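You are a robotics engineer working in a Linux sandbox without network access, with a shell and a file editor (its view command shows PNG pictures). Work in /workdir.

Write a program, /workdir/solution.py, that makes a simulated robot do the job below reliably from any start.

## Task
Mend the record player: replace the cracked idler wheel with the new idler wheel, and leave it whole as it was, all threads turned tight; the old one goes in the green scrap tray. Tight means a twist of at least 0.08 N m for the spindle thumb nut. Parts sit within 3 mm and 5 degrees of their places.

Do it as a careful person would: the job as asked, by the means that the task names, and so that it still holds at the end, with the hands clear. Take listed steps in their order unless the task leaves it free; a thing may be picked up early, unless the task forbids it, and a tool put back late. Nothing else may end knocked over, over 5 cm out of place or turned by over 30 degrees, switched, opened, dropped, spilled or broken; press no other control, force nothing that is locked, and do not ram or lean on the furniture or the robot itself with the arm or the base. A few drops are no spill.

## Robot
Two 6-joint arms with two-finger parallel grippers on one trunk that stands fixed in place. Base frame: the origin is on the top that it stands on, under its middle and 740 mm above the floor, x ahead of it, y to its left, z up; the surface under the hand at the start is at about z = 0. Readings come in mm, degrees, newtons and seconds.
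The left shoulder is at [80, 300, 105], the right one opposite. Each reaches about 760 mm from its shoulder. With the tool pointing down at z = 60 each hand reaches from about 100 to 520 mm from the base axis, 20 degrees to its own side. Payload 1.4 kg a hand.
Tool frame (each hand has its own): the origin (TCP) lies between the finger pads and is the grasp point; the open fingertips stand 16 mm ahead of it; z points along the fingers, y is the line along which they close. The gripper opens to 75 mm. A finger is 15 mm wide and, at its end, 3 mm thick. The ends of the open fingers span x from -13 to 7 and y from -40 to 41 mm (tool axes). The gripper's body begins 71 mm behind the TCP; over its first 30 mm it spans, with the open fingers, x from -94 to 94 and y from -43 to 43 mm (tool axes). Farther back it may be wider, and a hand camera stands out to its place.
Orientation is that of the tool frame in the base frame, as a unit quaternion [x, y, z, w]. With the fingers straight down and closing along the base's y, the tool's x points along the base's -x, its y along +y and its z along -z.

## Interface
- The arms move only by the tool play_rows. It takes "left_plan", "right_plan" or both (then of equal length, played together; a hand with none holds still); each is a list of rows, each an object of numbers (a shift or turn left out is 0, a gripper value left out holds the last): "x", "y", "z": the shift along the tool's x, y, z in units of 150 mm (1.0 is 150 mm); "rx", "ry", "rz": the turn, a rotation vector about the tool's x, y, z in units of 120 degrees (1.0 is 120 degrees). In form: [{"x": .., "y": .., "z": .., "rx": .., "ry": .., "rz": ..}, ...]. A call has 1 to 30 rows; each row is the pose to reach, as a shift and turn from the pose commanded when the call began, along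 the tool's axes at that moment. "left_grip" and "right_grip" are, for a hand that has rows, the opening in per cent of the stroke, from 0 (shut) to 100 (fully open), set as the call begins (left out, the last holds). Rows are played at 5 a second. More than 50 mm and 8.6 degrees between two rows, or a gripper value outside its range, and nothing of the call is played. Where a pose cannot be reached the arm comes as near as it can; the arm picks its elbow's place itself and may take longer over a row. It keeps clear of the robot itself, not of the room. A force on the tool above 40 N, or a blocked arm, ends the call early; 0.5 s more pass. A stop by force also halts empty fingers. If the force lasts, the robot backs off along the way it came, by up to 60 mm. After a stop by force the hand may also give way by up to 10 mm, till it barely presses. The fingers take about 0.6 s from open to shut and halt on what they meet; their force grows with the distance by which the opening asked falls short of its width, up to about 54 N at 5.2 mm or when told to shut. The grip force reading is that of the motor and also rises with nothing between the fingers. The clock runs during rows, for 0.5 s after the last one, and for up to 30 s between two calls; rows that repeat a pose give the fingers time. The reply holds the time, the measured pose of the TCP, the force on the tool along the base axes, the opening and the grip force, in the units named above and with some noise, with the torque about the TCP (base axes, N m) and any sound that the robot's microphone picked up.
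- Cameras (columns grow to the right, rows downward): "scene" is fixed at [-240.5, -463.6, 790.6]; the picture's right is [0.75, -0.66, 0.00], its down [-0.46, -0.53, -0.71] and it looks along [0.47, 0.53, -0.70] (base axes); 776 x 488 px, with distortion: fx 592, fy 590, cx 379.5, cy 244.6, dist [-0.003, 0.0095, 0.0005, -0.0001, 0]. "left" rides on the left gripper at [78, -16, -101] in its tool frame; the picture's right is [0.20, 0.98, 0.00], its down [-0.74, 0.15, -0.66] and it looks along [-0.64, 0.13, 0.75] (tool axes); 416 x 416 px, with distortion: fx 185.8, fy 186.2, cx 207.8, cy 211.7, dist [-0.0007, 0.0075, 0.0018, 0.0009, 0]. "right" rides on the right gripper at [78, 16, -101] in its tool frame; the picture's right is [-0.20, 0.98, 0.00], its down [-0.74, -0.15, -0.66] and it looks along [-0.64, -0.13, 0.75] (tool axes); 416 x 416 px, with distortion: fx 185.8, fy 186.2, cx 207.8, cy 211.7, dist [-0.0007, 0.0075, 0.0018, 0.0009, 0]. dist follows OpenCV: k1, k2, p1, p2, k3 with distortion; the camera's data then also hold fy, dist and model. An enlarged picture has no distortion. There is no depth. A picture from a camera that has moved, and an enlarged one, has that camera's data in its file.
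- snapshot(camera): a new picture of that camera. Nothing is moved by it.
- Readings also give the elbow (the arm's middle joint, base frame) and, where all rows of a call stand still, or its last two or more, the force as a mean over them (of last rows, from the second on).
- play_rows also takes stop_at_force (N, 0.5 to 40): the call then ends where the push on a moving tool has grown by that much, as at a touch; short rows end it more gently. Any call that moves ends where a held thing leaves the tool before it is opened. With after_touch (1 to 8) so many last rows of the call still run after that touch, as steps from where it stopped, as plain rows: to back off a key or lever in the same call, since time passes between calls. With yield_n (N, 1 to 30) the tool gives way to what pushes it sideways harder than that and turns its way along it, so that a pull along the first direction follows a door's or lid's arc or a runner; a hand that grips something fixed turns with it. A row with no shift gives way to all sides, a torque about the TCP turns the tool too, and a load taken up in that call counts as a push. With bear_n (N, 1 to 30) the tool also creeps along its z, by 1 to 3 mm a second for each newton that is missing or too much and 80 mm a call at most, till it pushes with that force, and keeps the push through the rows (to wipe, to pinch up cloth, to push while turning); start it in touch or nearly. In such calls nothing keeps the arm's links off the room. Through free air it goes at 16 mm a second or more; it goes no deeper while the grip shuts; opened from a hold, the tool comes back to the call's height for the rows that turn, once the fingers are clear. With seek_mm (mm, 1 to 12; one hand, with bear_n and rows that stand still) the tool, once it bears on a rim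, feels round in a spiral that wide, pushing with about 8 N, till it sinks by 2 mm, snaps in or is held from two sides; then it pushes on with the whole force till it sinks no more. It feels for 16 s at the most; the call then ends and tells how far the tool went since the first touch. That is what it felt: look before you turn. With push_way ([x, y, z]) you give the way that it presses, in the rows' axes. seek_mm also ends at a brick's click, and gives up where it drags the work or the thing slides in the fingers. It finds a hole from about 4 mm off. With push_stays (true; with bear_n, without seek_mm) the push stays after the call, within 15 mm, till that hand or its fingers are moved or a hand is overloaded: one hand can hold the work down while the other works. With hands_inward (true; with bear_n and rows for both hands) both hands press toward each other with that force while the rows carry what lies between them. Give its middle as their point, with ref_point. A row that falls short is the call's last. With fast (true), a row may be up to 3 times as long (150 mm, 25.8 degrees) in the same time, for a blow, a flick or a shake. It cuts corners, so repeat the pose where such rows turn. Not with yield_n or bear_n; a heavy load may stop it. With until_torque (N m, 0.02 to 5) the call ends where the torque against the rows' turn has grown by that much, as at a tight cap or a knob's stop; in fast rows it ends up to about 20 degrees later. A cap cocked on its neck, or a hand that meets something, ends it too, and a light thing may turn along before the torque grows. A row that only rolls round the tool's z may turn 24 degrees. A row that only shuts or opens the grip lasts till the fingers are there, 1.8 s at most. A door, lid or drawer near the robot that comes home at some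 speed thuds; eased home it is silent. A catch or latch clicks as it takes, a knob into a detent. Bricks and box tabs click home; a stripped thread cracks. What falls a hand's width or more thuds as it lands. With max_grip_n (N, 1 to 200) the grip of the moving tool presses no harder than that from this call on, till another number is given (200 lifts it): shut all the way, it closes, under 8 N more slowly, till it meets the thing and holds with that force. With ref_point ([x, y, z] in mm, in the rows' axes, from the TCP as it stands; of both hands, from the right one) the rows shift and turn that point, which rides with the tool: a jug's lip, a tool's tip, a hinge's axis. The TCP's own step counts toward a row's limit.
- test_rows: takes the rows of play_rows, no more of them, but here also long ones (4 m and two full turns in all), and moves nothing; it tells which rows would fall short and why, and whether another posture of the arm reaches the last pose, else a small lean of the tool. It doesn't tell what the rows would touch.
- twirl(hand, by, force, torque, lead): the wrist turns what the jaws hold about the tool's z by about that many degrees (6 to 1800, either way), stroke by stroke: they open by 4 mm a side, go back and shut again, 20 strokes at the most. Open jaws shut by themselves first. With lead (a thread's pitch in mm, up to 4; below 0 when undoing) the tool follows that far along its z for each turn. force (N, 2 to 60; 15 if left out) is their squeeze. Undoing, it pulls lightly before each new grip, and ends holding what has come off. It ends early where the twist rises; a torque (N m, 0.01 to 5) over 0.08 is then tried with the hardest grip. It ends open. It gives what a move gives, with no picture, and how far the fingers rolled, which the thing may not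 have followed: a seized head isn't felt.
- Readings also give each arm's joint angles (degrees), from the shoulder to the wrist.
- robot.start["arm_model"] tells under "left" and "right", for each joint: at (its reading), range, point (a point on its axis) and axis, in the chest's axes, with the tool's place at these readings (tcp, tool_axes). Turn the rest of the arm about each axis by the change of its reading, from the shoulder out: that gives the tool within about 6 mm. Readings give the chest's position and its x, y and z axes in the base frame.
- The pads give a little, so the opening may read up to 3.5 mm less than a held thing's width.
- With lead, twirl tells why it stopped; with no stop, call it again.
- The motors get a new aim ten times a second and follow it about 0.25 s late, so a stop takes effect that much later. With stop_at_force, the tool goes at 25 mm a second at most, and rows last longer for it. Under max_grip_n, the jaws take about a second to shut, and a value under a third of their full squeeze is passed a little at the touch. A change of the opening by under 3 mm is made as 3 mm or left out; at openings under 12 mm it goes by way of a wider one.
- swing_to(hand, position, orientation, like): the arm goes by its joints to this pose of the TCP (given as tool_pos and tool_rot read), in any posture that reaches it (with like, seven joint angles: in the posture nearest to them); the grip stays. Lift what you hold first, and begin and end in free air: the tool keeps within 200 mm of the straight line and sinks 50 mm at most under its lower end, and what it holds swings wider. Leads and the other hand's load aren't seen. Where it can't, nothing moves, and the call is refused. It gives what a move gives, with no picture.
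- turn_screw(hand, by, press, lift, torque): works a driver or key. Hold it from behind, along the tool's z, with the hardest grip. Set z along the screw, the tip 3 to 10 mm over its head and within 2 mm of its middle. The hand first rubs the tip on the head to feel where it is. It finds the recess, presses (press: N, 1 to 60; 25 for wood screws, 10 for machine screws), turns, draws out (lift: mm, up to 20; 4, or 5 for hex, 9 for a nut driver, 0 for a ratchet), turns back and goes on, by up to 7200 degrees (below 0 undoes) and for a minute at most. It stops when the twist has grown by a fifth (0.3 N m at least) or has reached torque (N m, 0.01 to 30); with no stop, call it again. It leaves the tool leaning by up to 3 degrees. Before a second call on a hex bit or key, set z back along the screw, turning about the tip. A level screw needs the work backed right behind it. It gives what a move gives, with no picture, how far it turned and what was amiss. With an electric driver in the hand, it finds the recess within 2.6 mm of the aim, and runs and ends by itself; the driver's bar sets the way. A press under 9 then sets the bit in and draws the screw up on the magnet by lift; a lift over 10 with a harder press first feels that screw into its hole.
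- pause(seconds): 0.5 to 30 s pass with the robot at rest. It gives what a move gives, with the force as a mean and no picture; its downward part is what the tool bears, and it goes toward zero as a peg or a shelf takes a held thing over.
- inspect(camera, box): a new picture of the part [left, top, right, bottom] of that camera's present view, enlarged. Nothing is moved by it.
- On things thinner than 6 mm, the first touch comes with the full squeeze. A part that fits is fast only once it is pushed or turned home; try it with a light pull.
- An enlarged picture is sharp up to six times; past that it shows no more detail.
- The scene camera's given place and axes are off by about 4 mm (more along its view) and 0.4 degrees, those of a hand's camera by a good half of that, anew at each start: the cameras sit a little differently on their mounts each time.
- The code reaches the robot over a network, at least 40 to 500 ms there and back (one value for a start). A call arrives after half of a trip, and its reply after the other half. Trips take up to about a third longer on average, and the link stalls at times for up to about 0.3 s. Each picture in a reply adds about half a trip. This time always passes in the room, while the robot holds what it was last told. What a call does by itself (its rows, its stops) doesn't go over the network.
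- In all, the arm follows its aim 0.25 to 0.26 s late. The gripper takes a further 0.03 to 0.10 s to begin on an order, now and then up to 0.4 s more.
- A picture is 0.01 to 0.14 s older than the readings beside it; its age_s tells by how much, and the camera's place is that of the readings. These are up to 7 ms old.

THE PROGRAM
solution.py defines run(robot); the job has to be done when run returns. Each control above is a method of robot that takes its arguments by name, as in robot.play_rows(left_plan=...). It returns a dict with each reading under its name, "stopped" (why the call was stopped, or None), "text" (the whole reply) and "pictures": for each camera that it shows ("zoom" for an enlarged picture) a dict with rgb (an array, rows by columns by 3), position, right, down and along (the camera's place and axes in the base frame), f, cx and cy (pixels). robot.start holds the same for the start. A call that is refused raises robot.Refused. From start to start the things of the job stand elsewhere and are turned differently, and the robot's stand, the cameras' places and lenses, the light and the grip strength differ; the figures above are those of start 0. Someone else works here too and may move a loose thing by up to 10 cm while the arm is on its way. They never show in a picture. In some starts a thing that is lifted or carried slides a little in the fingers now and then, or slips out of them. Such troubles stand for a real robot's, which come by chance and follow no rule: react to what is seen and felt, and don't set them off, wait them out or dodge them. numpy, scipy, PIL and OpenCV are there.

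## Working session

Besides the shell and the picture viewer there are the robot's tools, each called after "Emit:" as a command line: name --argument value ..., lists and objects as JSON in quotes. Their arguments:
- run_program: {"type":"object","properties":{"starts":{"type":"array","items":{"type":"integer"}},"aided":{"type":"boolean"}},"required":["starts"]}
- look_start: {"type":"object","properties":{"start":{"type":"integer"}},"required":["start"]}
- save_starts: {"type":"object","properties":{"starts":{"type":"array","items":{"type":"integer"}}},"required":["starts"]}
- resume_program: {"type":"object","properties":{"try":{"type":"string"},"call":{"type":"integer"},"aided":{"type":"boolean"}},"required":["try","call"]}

Start 0 reads:
time_s: 0.0
left_tool_pos: [397.8, 294.5, 109.3]
left_tool_rot: [-0.002, 1.0, -0.006, -0.005]
left_wrist_force: [0.3, -0.2, 0.6]
left_wrist_torque: [0.02, -0.02, 0.04]
left_gripper_width: 75.0
left_grip_force: 0.1
left_joint angles: [0.5, 25.1, 0.0, 77.6, 78.0, 89.3, 0.7]
left_elbow: [192.1, 299.0, 343.9]
right_tool_pos: [398.5, -295.5, 121.4]
right_tool_rot: [0.005, 1.0, 0.005, -0.011]
right_wrist_force: [-0.9, -0.5, -1.0]
right_wrist_torque: [0.01, 0.02, -0.02]
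right_gripper_width: 75.0
right_grip_force: 0.0
right_joint angles: [0.4, 26.0, 0.0, 73.6, 81.6, 89.4, 0.9]
right_elbow: [196.0, -299.0, 342.1]
chest position: [-0.0, -0.1, 104.9]
chest axes: [[1.0, 0.0, 0.0], [0.0, 1.0, 0.0], [0.0, 0.0, 1.0]]
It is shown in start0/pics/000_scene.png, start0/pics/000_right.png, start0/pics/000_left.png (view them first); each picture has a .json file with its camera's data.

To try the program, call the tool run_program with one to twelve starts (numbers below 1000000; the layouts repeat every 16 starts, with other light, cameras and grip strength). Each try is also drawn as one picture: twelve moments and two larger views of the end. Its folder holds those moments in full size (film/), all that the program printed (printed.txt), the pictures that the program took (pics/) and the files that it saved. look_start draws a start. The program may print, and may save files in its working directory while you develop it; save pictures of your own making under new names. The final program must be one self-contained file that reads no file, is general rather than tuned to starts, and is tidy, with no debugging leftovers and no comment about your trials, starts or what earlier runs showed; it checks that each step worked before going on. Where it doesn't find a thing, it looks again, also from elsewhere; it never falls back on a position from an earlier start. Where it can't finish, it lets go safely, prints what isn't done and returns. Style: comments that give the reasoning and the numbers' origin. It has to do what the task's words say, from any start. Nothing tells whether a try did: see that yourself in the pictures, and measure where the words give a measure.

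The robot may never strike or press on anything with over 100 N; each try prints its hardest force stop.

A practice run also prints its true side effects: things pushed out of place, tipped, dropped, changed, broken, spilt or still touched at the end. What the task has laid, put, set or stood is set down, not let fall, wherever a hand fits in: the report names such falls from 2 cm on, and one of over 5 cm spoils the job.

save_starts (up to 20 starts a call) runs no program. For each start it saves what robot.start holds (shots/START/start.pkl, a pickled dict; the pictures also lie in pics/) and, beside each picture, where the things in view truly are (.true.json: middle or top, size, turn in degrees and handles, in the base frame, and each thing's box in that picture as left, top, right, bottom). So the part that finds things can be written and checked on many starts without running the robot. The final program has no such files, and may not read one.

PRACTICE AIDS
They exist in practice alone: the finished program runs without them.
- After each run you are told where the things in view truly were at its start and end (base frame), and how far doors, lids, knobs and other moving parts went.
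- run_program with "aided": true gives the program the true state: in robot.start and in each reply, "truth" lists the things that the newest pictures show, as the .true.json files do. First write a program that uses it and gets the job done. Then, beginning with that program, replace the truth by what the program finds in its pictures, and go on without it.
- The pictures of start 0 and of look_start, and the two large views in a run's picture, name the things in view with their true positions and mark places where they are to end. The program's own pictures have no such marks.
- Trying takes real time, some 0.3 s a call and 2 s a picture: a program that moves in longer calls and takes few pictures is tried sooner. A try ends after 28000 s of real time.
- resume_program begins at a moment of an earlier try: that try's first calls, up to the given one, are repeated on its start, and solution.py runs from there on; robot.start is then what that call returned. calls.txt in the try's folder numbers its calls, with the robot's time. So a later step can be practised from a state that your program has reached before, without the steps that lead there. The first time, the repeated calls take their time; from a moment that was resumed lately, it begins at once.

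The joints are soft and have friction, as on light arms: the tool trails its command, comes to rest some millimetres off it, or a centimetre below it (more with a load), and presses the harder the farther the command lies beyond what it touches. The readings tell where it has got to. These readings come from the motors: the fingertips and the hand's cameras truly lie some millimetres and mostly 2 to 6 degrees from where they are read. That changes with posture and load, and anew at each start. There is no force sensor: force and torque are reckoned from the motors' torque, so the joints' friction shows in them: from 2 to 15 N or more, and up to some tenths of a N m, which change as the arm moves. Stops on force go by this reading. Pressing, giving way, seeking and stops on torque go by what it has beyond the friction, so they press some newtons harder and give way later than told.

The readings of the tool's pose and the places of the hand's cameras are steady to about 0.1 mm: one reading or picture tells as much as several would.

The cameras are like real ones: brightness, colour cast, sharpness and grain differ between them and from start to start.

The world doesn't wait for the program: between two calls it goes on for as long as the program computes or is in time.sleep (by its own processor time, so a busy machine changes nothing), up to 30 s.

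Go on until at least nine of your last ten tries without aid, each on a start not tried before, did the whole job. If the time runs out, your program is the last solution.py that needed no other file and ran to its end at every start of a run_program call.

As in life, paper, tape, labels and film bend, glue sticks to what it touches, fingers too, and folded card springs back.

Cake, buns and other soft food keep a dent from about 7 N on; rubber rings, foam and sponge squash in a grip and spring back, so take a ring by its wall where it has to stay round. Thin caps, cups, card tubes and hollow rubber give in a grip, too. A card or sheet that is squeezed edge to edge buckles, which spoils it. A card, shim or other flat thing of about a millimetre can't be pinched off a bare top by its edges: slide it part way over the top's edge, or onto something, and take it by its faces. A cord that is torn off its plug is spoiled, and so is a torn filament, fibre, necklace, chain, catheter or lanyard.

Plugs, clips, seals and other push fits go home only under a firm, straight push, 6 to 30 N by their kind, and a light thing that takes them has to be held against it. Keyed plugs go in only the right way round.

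```bash
cd /workdir; ls -laR . | head -50; for f in start0/pics/*.json; do echo $f; cat $f; echo; done; nproc; free -g; python3 -c "import cv2, scipy, numpy, sys; print(cv2.__version__, scipy.__version__, numpy.__version__, sys.version)"
```

```text
.:
total 16
drwxr-xr-x  4 agent agent 4096 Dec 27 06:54 .
drwxr-xr-x 22 root  root  4096 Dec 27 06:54 ..
drwxr-xr-x  2 agent agent 4096 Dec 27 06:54 pics
drwxr-xr-x  3 agent agent 4096 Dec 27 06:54 start0

./pics:
total 8
drwxr-xr-x 2 agent agent 4096 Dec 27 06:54 .
drwxr-xr-x 4 agent agent 4096 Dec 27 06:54 ..

./start0:
total 12
drwxr-xr-x 3 agent agent 4096 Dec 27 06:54 .
drwxr-xr-x 4 agent agent 4096 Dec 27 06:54 ..
drwxr-xr-x 2 agent agent 4096 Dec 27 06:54 pics

./start0/pics:
total 920
drwxr-xr-x 2 agent agent   4096 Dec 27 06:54 .
drwxr-xr-x 3 agent agent   4096 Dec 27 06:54 ..
-rw-r--r-- 1 agent agent    274 Jan  1  1970 000_left.json
-rw-r--r-- 1 agent agent 181304 Jan  1  1970 000_left.png
-rw-r--r-- 1 agent agent    274 Jan  1  1970 000_right.json
-rw-r--r-- 1 agent agent 227061 Jan  1  1970 000_right.png
-rw-r--r-- 1 agent agent    275 Jan  1  1970 000_scene.json
-rw-r--r-- 1 agent agent 504871 Jan  1  1970 000_scene.png
start0/pics/000_left.json
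{"position": [321.3, 278.9, 211.5], "right": [-0.2074, 0.9782, -0.0104], "down": [0.7453, 0.1648, 0.6461], "along": [0.6337, 0.1263, -0.7632], "f": 185.8, "cx": 207.8, "cy": 211.7, "fy": 186.2, "dist": [-0.0007, 0.0075, 0.0018, 0.0009, 0], "model": "radial", "age_s": 0.034}
start0/pics/000_right.json
{"position": [322.2, -279.1, 223.6], "right": [0.2107, 0.9776, 0.0047], "down": [0.751, -0.1648, 0.6394], "along": [0.6258, -0.1312, -0.7689], "f": 185.8, "cx": 207.8, "cy": 211.7, "fy": 186.2, "dist": [-0.0007, 0.0075, 0.0018, 0.0009, 0], "model": "radial", "age_s": 0.029}
start0/pics/000_scene.json
{"position": [-240.5, -463.6, 790.6], "right": [0.7508, -0.6606, 0.0], "down": [-0.4649, -0.5283, -0.7105], "along": [0.4693, 0.5334, -0.7037], "f": 592.0, "cx": 379.5, "cy": 244.6, "fy": 590.0, "dist": [-0.003, 0.0095, 0.0005, -0.0001, 0], "model": "radial", "age_s": 0.047}
2
               total        used        free      shared  buff/cache   available
Mem:               3           0           3           0           0           3
Swap:              0           0           0
4.12.0 1.16.1 2.3.5 3.13.15 (main, Aug  5 2026, 12:25:43) [GCC 15.3.0]
```

View /workdir/start0/pics/000_scene.png

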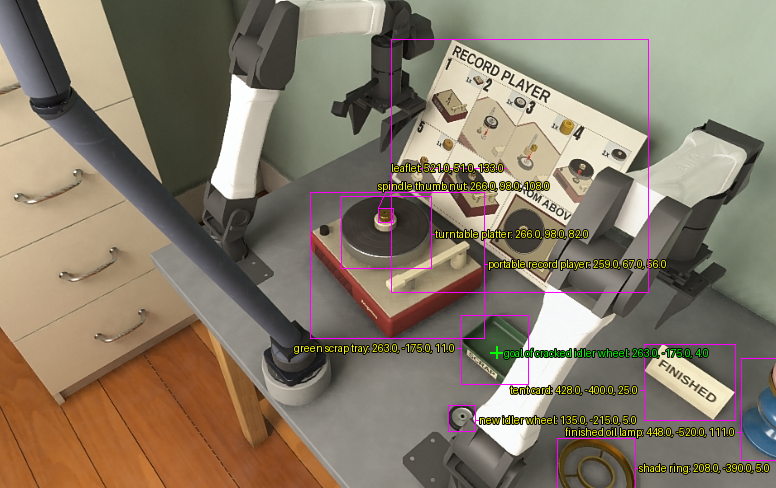

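View /workdir/start0/pics/000_right.png

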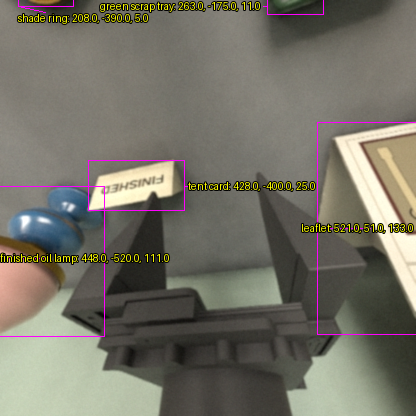

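View /workdir/start0/pics/000_left.png

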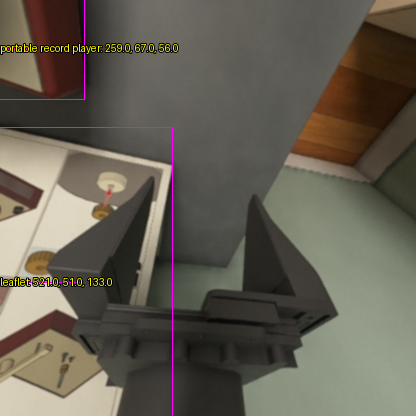

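Emit:
save_starts --starts '[0,1,2,3,4,5,6,7,8,9,10,11,12,13,14,15]'

```text
shots/0: start.pkl, pics/000_scene.true.json, pics/000_right.true.json, pics/000_left.true.json
shots/1: start.pkl, pics/000_scene.true.json, pics/000_right.true.json, pics/000_left.true.json
shots/2: start.pkl, pics/000_scene.true.json, pics/000_right.true.json, pics/000_left.true.json
shots/3: start.pkl, pics/000_scene.true.json, pics/000_right.true.json, pics/000_left.true.json
shots/4: start.pkl, pics/000_scene.true.json, pics/000_right.true.json, pics/000_left.true.json
shots/5: start.pkl, pics/000_scene.true.json, pics/000_right.true.json, pics/000_left.true.json
shots/6: start.pkl, pics/000_scene.true.json, pics/000_right.true.json, pics/000_left.true.json
shots/7: start.pkl, pics/000_scene.true.json, pics/000_right.true.json, pics/000_left.true.json
shots/8: start.pkl, pics/000_scene.true.json, pics/000_right.true.json, pics/000_left.true.json
shots/9: start.pkl, pics/000_scene.true.json, pics/000_right.true.json, pics/000_left.true.json
start 10: the simulator could not run this start; take another
shots/11: start.pkl, pics/000_scene.true.json, pics/000_right.true.json, pics/000_left.true.json
shots/12: start.pkl, pics/000_scene.true.json, pics/000_right.true.json, pics/000_left.true.json
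shots/13: start.pkl, pics/000_scene.true.json, pics/000_right.true.json, pics/000_left.true.json
shots/14: start.pkl, pics/000_scene.true.json, pics/000_right.true.json, pics/000_left.true.json
shots/15: start.pkl, pics/000_scene.true.json, pics/000_right.true.json, pics/000_left.true.json
```

```bash
cd /workdir; cat > solution.py <<'E'
import numpy as np
from PIL import Image
def run(robot):
    print({k:(v if k not in('pictures',) else list(v)) for k,v in robot.start.items()})
    print([a for a in dir(robot)])
    for i,b in enumerate([[390,35,655,295],[400,50,540,190],[500,80,650,220],[300,185,490,340],[345,195,425,255],[435,395,490,440],[455,310,535,385],[390,110,490,210]]):
        r=robot.inspect(camera='scene',box=b)
        print(r['text'], {k:(v if k!='rgb' else v.shape) for k,v in r['pictures']['zoom'].items()})
E
```

```text
(no output)
```

Emit:
run_program --starts '[0]' --aided true

```text
start 0: the program ran to its end; ended at 2 s after 8 calls; force stops 0; side effects: none; picture: runs/002_start0/film.png
truly, at the start (base frame, mm): portable record player middle [259.0, 67.0, 56.0], turned -96.0 degrees; new idler wheel middle [135.0, -215.0, 5.0], turned -92.0 degrees; turntable platter middle [266.0, 98.0, 82.0], turned -96.0 degrees; spindle thumb nut middle [266.0, 98.0, 108.0], turned -96.0 degrees; scrap top [263.0, -175.0, 4.0], turned -90.0 degrees; tent card middle [428.0, -400.0, 25.0], turned -90.0 degrees; green scrap tray middle [263.0, -175.0, 11.0], turned -90.0 degrees; finished oil lamp middle [448.0, -520.0, 111.0], turned -120.0 degrees; shade ring middle [208.0, -390.0, 5.0], turned -70.0 degrees; leaflet middle [521.0, 51.0, 133.0], turned -92.0 degrees
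truly, at the end (base frame, mm): portable record player middle [259.0, 67.0, 56.0], turned -96.0 degrees; new idler wheel middle [135.0, -215.0, 5.0], turned -92.0 degrees; turntable platter middle [266.0, 98.0, 82.0], turned -96.0 degrees; spindle thumb nut middle [266.0, 98.0, 108.0], turned -96.0 degrees; scrap top [263.0, -175.0, 4.0], turned -90.0 degrees; tent card middle [428.0, -400.0, 25.0], turned -90.0 degrees; green scrap tray middle [263.0, -175.0, 11.0], turned -90.0 degrees; finished oil lamp middle [448.0, -520.0, 111.0], turned -120.0 degrees; shade ring middle [208.0, -390.0, 5.0], turned -70.0 degrees; leaflet middle [521.0, 51.0, 133.0], turned -92.0 degrees
 '__str__', '__subclasshook__', '__weakref__', '_answer', '_n', 'start']
1.87 times; it has an f, cx and cy of its own {'position': array([-240.5, -463.6,  790.6]), 'right': array([ 0.7508, -0.6606,  0.    ]), 'down': array([-0.4649, -0.5283, -0.7105]), 'along': array([ 0.4693,  0.5334, -0.7037]), 'f': 1105.3, 'cx': 120.8, 'cy': 393.0, 'age_s': 0.044, 'rgb': (487, 776, 3)}
3.46 times; it has an f, cx and cy of its own {'position': array([-240.5, -463.6,  790.6]), 'right': array([ 0.7508, -0.6606,  0.    ]), 'down': array([-0.4649, -0.5283, -0.7105]), 'along': array([ 0.4693,  0.5334, -0.7037]), 'f': 2050.7, 'cx': 74.1, 'cy': 677.0, 'age_s': 0.045, 'rgb': (487, 776, 3)}
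3.47 times; it has an f, cx and cy of its own {'position': array([-240.5, -463.6,  790.6]), 'right': array([ 0.7508, -0.6606,  0.    ]), 'down': array([-0.4649, -0.5283, -0.7105]), 'along': array([ 0.4693,  0.5334, -0.7037]), 'f': 2051.9, 'cx': -290.1, 'cy': 573.0, 'age_s': 0.042, 'rgb': (487, 776, 3)}
3.13 times; it has an f, cx and cy of its own {'position': array([-240.5, -463.6,  790.6]), 'right': array([ 0.7508, -0.6606,  0.    ]), 'down': array([-0.4649, -0.5283, -0.7105]), 'along': array([ 0.4693,  0.5334, -0.7037]), 'f': 1855.5, 'cx': 339.3, 'cy': 187.3, 'age_s': 0.03, 'rgb': (487, 776, 3)}
8.09 times; it has an f, cx and cy of its own {'position': array([-240.5, -463.6,  790.6]), 'right': array([ 0.7508, -0.6606,  0.    ]), 'down': array([-0.4649, -0.5283, -0.7105]), 'along': array([ 0.4693,  0.5334, -0.7037]), 'f': 4791.6, 'cx': 343.4, 'cy': 403.0, 'age_s': 0.041, 'rgb': (487, 776, 3)}
10.79 times; it has an f, cx and cy of its own {'position': array([-240.5, -463.6,  790.6]), 'right': array([ 0.7508, -0.6606,  0.    ]), 'down': array([-0.4649, -0.5283, -0.7105]), 'along': array([ 0.4693,  0.5334, -0.7037]), 'f': 6388.9, 'cx': -507.9, 'cy': -1628.3, 'age_s': 0.028, 'rgb': (487, 776, 3)}
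6.48 times; it has an f, cx and cy of its own {'position': array([-240.5, -463.6,  790.6]), 'right': array([ 0.7508, -0.6606,  0.    ]), 'down': array([-0.4649, -0.5283, -0.7105]), 'along': array([ 0.4693,  0.5334, -0.7037]), 'f': 3833.3, 'cx': -360.0, 'cy': -424.8, 'age_s': 0.052, 'rgb': (487, 776, 3)}
4.85 times; it has an f, cx and cy of its own {'position': array([-240.5, -463.6,  790.6]), 'right': array([ 0.7508, -0.6606,  0.    ]), 'down': array([-0.4649, -0.5283, -0.7105]), 'along': array([ 0.4693,  0.5334, -0.7037]), 'f': 2873.4, 'cx': 94.0, 'cy': 655.9, 'age_s': 0.02, 'rgb': (487, 776, 3)}
```

```bash
cd /workdir; ls -R runs | head -60; cat runs/002_start0/printed.txt | head -c 7000; cat runs/002_start0/calls.txt; cat shots/0/pics/000_scene.true.json
```

```text
runs:
002_start0

runs/002_start0:
calls.txt
film
film.png
pics
printed.txt
solution.py

runs/002_start0/film:
00_0s.png
01_0s.png
02_0s.png
03_0s.png
04_0s.png
05_0s.png
06_2s.png
07_2s.png
08_2s.png
09_2s.png
10_2s.png
11_2s.png

runs/002_start0/pics:
000_left.json
000_left.png
000_right.json
000_right.png
000_scene.json
000_scene.png
001_zoom.json
001_zoom.png
002_zoom.json
002_zoom.png
003_zoom.json
003_zoom.png
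004_zoom.json
004_zoom.png
005_zoom.json
005_zoom.png
006_zoom.json
006_zoom.png
007_zoom.json
007_zoom.png
008_zoom.json
008_zoom.png
{'stopped': None, 'text': 'time_s: 0.0\nleft_tool_pos: [397.8, 294.5, 109.3]\nleft_tool_rot: [-0.002, 1.0, -0.006, -0.005]\nleft_wrist_force: [0.3, -0.2, 0.6]\nleft_wrist_torque: [0.02, -0.02, 0.04]\nleft_gripper_width: 75.0\nleft_grip_force: 0.1\nleft_joint angles: [0.5, 25.1, 0.0, 77.6, 78.0, 89.3, 0.7]\nleft_elbow: [192.1, 299.0, 343.9]\nright_tool_pos: [398.5, -295.5, 121.4]\nright_tool_rot: [0.005, 1.0, 0.005, -0.011]\nright_wrist_force: [-0.9, -0.5, -1.0]\nright_wrist_torque: [0.01, 0.02, -0.02]\nright_gripper_width: 75.0\nright_grip_force: 0.0\nright_joint angles: [0.4, 26.0, 0.0, 73.6, 81.6, 89.4, 0.9]\nright_elbow: [196.0, -299.0, 342.1]\nchest position: [-0.0, -0.1, 104.9]\nchest axes: [[1.0, 0.0, 0.0], [0.0, 1.0, 0.0], [0.0, 0.0, 1.0]]', 'time_s': 0.0, 'left_tool_pos': [397.8, 294.5, 109.3], 'left_tool_rot': [-0.002, 1.0, -0.006, -0.005], 'left_wrist_force': [0.3, -0.2, 0.6], 'left_wrist_torque': [0.02, -0.02, 0.04], 'left_gripper_width': 75.0, 'left_grip_force': 0.1, 'left_joint angles': [0.5, 25.1, 0.0, 77.6, 78.0, 89.3, 0.7], 'left_elbow': [192.1, 299.0, 343.9], 'right_tool_pos': [398.5, -295.5, 121.4], 'right_tool_rot': [0.005, 1.0, 0.005, -0.011], 'right_wrist_force': [-0.9, -0.5, -1.0], 'right_wrist_torque': [0.01, 0.02, -0.02], 'right_gripper_width': 75.0, 'right_grip_force': 0.0, 'right_joint angles': [0.4, 26.0, 0.0, 73.6, 81.6, 89.4, 0.9], 'right_elbow': [196.0, -299.0, 342.1], 'chest position': [-0.0, -0.1, 104.9], 'chest axes': [[1.0, 0.0, 0.0], [0.0, 1.0, 0.0], [0.0, 0.0, 1.0]], 'truth': [{'name': 'portable record player', 'centre': [259.0, 67.0, 56.0], 'size': [250.0, 200.0, 112.0], 'yaw': -96.0, 'tilt': 0, 'foot_top_z':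 [0.0, 112.0]}, {'name': 'new idler wheel', 'centre': [135.0, -215.0, 5.0], 'size': [40.0, 40.0, 10.0], 'yaw': -92.0, 'tilt': 0, 'foot_top_z': [0.0, 10.0]}, {'name': 'turntable platter', 'centre': [266.0, 98.0, 82.0], 'size': [157.0, 157.0, 40.0], 'yaw': -96.0, 'tilt': 0, 'foot_top_z': [62.0, 102.0]}, {'name': 'spindle thumb nut', 'centre': [266.0, 98.0, 108.0], 'size': [25.0, 25.0, 11.0], 'yaw': -96.0, 'tilt': 0, 'foot_top_z': [103.0, 114.0]}, {'name': 'scrap', 'top': [263.0, -175.0, 4.0], 'size': [94.0, 79.0], 'yaw': -90.0}, {'name': 'tent card', 'centre': [428.0, -400.0, 25.0], 'size': [110.0, 44.0, 50.0], 'yaw': -90.0, 'tilt': 0, 'foot_top_z': [0.0, 50.0]}, {'name': 'green scrap tray', 'centre': [263.0, -175.0, 11.0], 'size': [100.0, 85.0, 22.0], 'yaw': -90.0, 'tilt': 0, 'foot_top_z': [0.0, 22.0]}, {'name': 'finished oil lamp', 'centre': [448.0, -520.0, 111.0], 'size': [100.0, 100.0, 222.0], 'yaw': -120.0, 'tilt': 0, 'foot_top_z': [0.0, 222.0]}, {'name': 'shade ring', 'centre': [208.0, -390.0, 5.0], 'size': [101.0, 101.0, 9.0], 'yaw': -70.0, 'tilt': 0, 'foot_top_z': [0.0, 9.0]}, {'name': 'leaflet', 'centre': [521.0, 51.0, 133.0], 'size': [420.0, 193.0, 265.0], 'yaw': -92.0, 'tilt': 0, 'foot_top_z': [0.0, 265.0]}], 'pictures': ['scene', 'right', 'left'], 'arm_model': {'left': {'at': [0.49, 25.1, 0.0, 77.55, 77.96, 89.28, 0.73], 'range': [[-148.0, 173.0], [-88.0, 118.0], [0.0, 0.0], [2.0, 175.0], [-88.0, 88.0], [2.0, 178.0], [-118.0, 118.0]], 'point': [[60.0, 300.0, -40.9], [80.0, 299.8, 0.0], [80.0, 299.8, 0.0], [192.0, 298.8, 239.1], [444.2, 296.7, 244.0], [482.9, 296.4, 169.6], [443.0, 296.3, 134.7]], 'axis': [[0.0, 0.0, -1.0], [0.0086, 1.0, 0.0], [0.0, 0.0, 0.0], [0.0086, 1.0, 0.0], [0.0086, 1.0, 0.0], [0.9999, -0.0086, -0.0106], [0.0107, 0.0125, 0.9999]], 'slides':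 [False, False, False, False, False, False, False], 'tcp': [397.6, 294.5, 4.2], 'tool_axes': [[-0.9999, -0.0042, 0.0108], [-0.0043, 0.9999, -0.0124], [-0.0107, -0.0125, -0.9999]]}, 'right': {'at': [0.39, 25.99, 0.0, 73.6, 81.58, 89.42, 0.86], 'range': [[-148.0, 173.0], [-88.0, 118.0], [0.0, 0.0], [2.0, 175.0], [-88.0, 88.0], [2.0, 178.0], [-118.0, 118.0]], 'point': [[60.0, -300.0, -40.9], [80.0, -299.8, 0.0], [80.0, -299.8, 0.0], [195.7, -299.0, 237.3], [447.2, -297.3, 255.7], [485.2, -297.1, 180.9], [445.0, -297.0, 146.4]], 'axis': [[0.0, 0.0, 1.0], [-0.0069, 1.0, 0.0], [0.0, 0.0, 0.0], [-0.0069, 1.0, 0.0], [-0.0069, 1.0, 0.0], [-0.9998, -0.0069, 0.0203], [-0.0204, 0.01, -0.9997]], 'slides': [False, False, False, False, False, False, False], 'tcp': [398.4, -295.3, 16.4], 'tool_axes': [[-0.9998, 0.0081, 0.0204], [0.0083, 0.9999, 0.0098], [-0.0204, 0.01, -0.9997]]}}}
['Refused', '__class__', '__delattr__', '__dict__', '__dir__', '__doc__', '__eq__', '__firstlineno__', '__format__', '__ge__', '__getattr__', '__getattribute__', '__getstate__', '__gt__', '__hash__', '__init__', '__init_subclass__', '__le__', '__lt__', '__module__', '__ne__', '__new__', '__reduce__', '__reduce_ex__', '__repr__', '__setattr__', '__sizeof__', '__static_attributes__', '__str__', '__subclasshook__', '__weakref__', '_answer', '_n', 'start']
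1.87 times; it has an f, cx and cy of its own {'position': array([-240.5, -463.6,  790.6]), 'right': array([ 0.7508, -0.6606,  0.    ]), 'down': array([-0.4649, -0.5283, -0.7105]), 'along': array([ 0.4693,  0.5334, -0.7037]), 'f': 1105.3, 'cx': 120.8, 'cy': 393.0, 'age_s': 0.044, 'rgb': (487, 776, 3)}
3.46 times; it has an f, cx and cy of its own {'position': array([-240.5, -463.6,  790.6]), 'right': array([ 0.7508, -0.6606,  0.    ]), 'down': array([-0.4649, -0.5283, -0.7105]), 'along': array([ 0.4693,  0.5334, -0.7037]), 'f': 2050.7, 'cx': 74.1, 'cy': 677.0, 'age_s': 0.045, 'rgb': (487, 776, 3)}
3.47 times; it has an f, cx and cy of its own {'position': array([-240.5, -463.6,  790.6]), 'right': array([ 0.7508, -0.6606,  0.    ]), 'down': array([-0.4649, -0.5283, -0.7105]), 'along': array([ 0.4693,  0.5334, -0.7037]), 'f': 2051.9, 'cx': -290.1, 'cy': 573.0, 'age_s': 0.042, 'rgb': (487, 776, 3)}
3.13 times; it has an f, cx and cy of its own {'position': array([-240.5, -463.6,  790.6]), 'right': array([ 0.7508, -0.6606,  0.    ]), 'down': array([-0.4649, -0.5283, -0.7105]), 'along': array([ 0.4693,  0.5334, -0.7037]), 'f': 1855.5, 'cx': 339.3, 'cy': 187.3, 'age_s': 0.03, 'rgb': (487, 776, 3)}
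8.09 times; it has an f, cx and cy of its own {'position': array([-240.5, -463.6,  790.6]), 'right': array([ 0.7508, -0.6606,  0.    ]), 'down': array([-0.4649, -0.5283, -0.7105]), 'along': array([ 0.4693,  0.5334, -0.7037]), 'f': 4791.6, 'cx': 343.4, 'cy': 403.0, 'age_s': 0.041, 'rgb': (487, 776, 3)}
10.79 times; it has an f, cx and cy of its own {'position': array([-240.5, -463.6,  790.6]), 'right': array([ 0.7508, -0.6606,  0.    ]), 'down': array([-0.4649, -0.5283, -0.7105]), 'along': array([ 0.4693,  0.5334, -0.7037]), 'f': 6388.9, 'cx': -507.9, 'cy': -1628.3, 'age_s': 0.028, 'rgb': (487, 776, 3)}
6.48 times; it has an f, cx and cy of its own {'position': array([-240.5, -463.6,  790.6]), 'right': array([ 0.7508, -0.6606,  0.    ]), 'down': array([-0.4649, -0.5283, -0.7105]), 'along': array([ 0.4693,  0.5334, -0.7037]), 'f': 3833.3, 'cx': -360.0, 'cy': -424.8, 'age_s': 0.052, 'rgb': (487, 776, 3)}
4.85 times; it has an f, cx and cy of its own {'position': arra1 0.1 s inspect
2 0.4 s inspect
3 0.8 s inspect
4 1.1 s inspect
5 1.4 s inspect
6 1.7 s inspect
7 2.0 s inspect
8 2.3 s inspect
{"time_s": 0.0, "things": [{"name": "portable record player", "centre": [259.0, 67.0, 56.0], "size": [250.0, 200.0, 112.0], "yaw": -96.0, "tilt": 0, "foot_top_z": [0.0, 112.0], "box": [310, 192, 484, 338]}, {"name": "new idler wheel", "centre": [135.0, -215.0, 5.0], "size": [40.0, 40.0, 10.0], "yaw": -92.0, "tilt": 0, "foot_top_z": [0.0, 10.0], "box": [448, 405, 475, 431]}, {"name": "turntable platter", "centre": [266.0, 98.0, 82.0], "size": [157.0, 157.0, 40.0], "yaw": -96.0, "tilt": 0, "foot_top_z": [62.0, 102.0], "box": [341, 196, 431, 268]}, {"name": "spindle thumb nut", "centre": [266.0, 98.0, 108.0], "size": [25.0, 25.0, 11.0], "yaw": -96.0, "tilt": 0, "foot_top_z": [103.0, 114.0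], "box": [378, 208, 393, 222]}, {"name": "scrap", "top": [263.0, -175.0, 4.0], "size": [94.0, 79.0], "yaw": -90.0}, {"name": "tent card", "centre": [428.0, -400.0, 25.0], "size": [110.0, 44.0, 50.0], "yaw": -90.0, "tilt": 0, "foot_top_z": [0.0, 50.0], "box": [644, 344, 735, 420]}, {"name": "green scrap tray", "centre": [263.0, -175.0, 11.0], "size": [100.0, 85.0, 22.0], "yaw": -90.0, "tilt": 0, "foot_top_z": [0.0, 22.0], "box": [461, 315, 528, 384]}, {"name": "finished oil lamp", "centre": [448.0, -520.0, 111.0], "size": [100.0, 100.0, 222.0], "yaw": -120.0, "tilt": 0, "foot_top_z": [0.0, 222.0], "box": [741, 358, 781, 460]}, {"name": "shade ring", "centre": [208.0, -390.0, 5.0], "size": [101.0, 101.0, 9.0], "yaw": -70.0, "tilt": 0, "foot_top_z": [0.0, 9.0], "box": [557, 438, 635, 495]}, {"name": "leaflet", "centre": [521.0, 51.0, 133.0], "size": [420.0, 193.0, 265.0], "yaw": -92.0, "tilt": 0, "foot_top_z": [0.0, 265.0], "box": [391, 39, 648, 292]}]}
```

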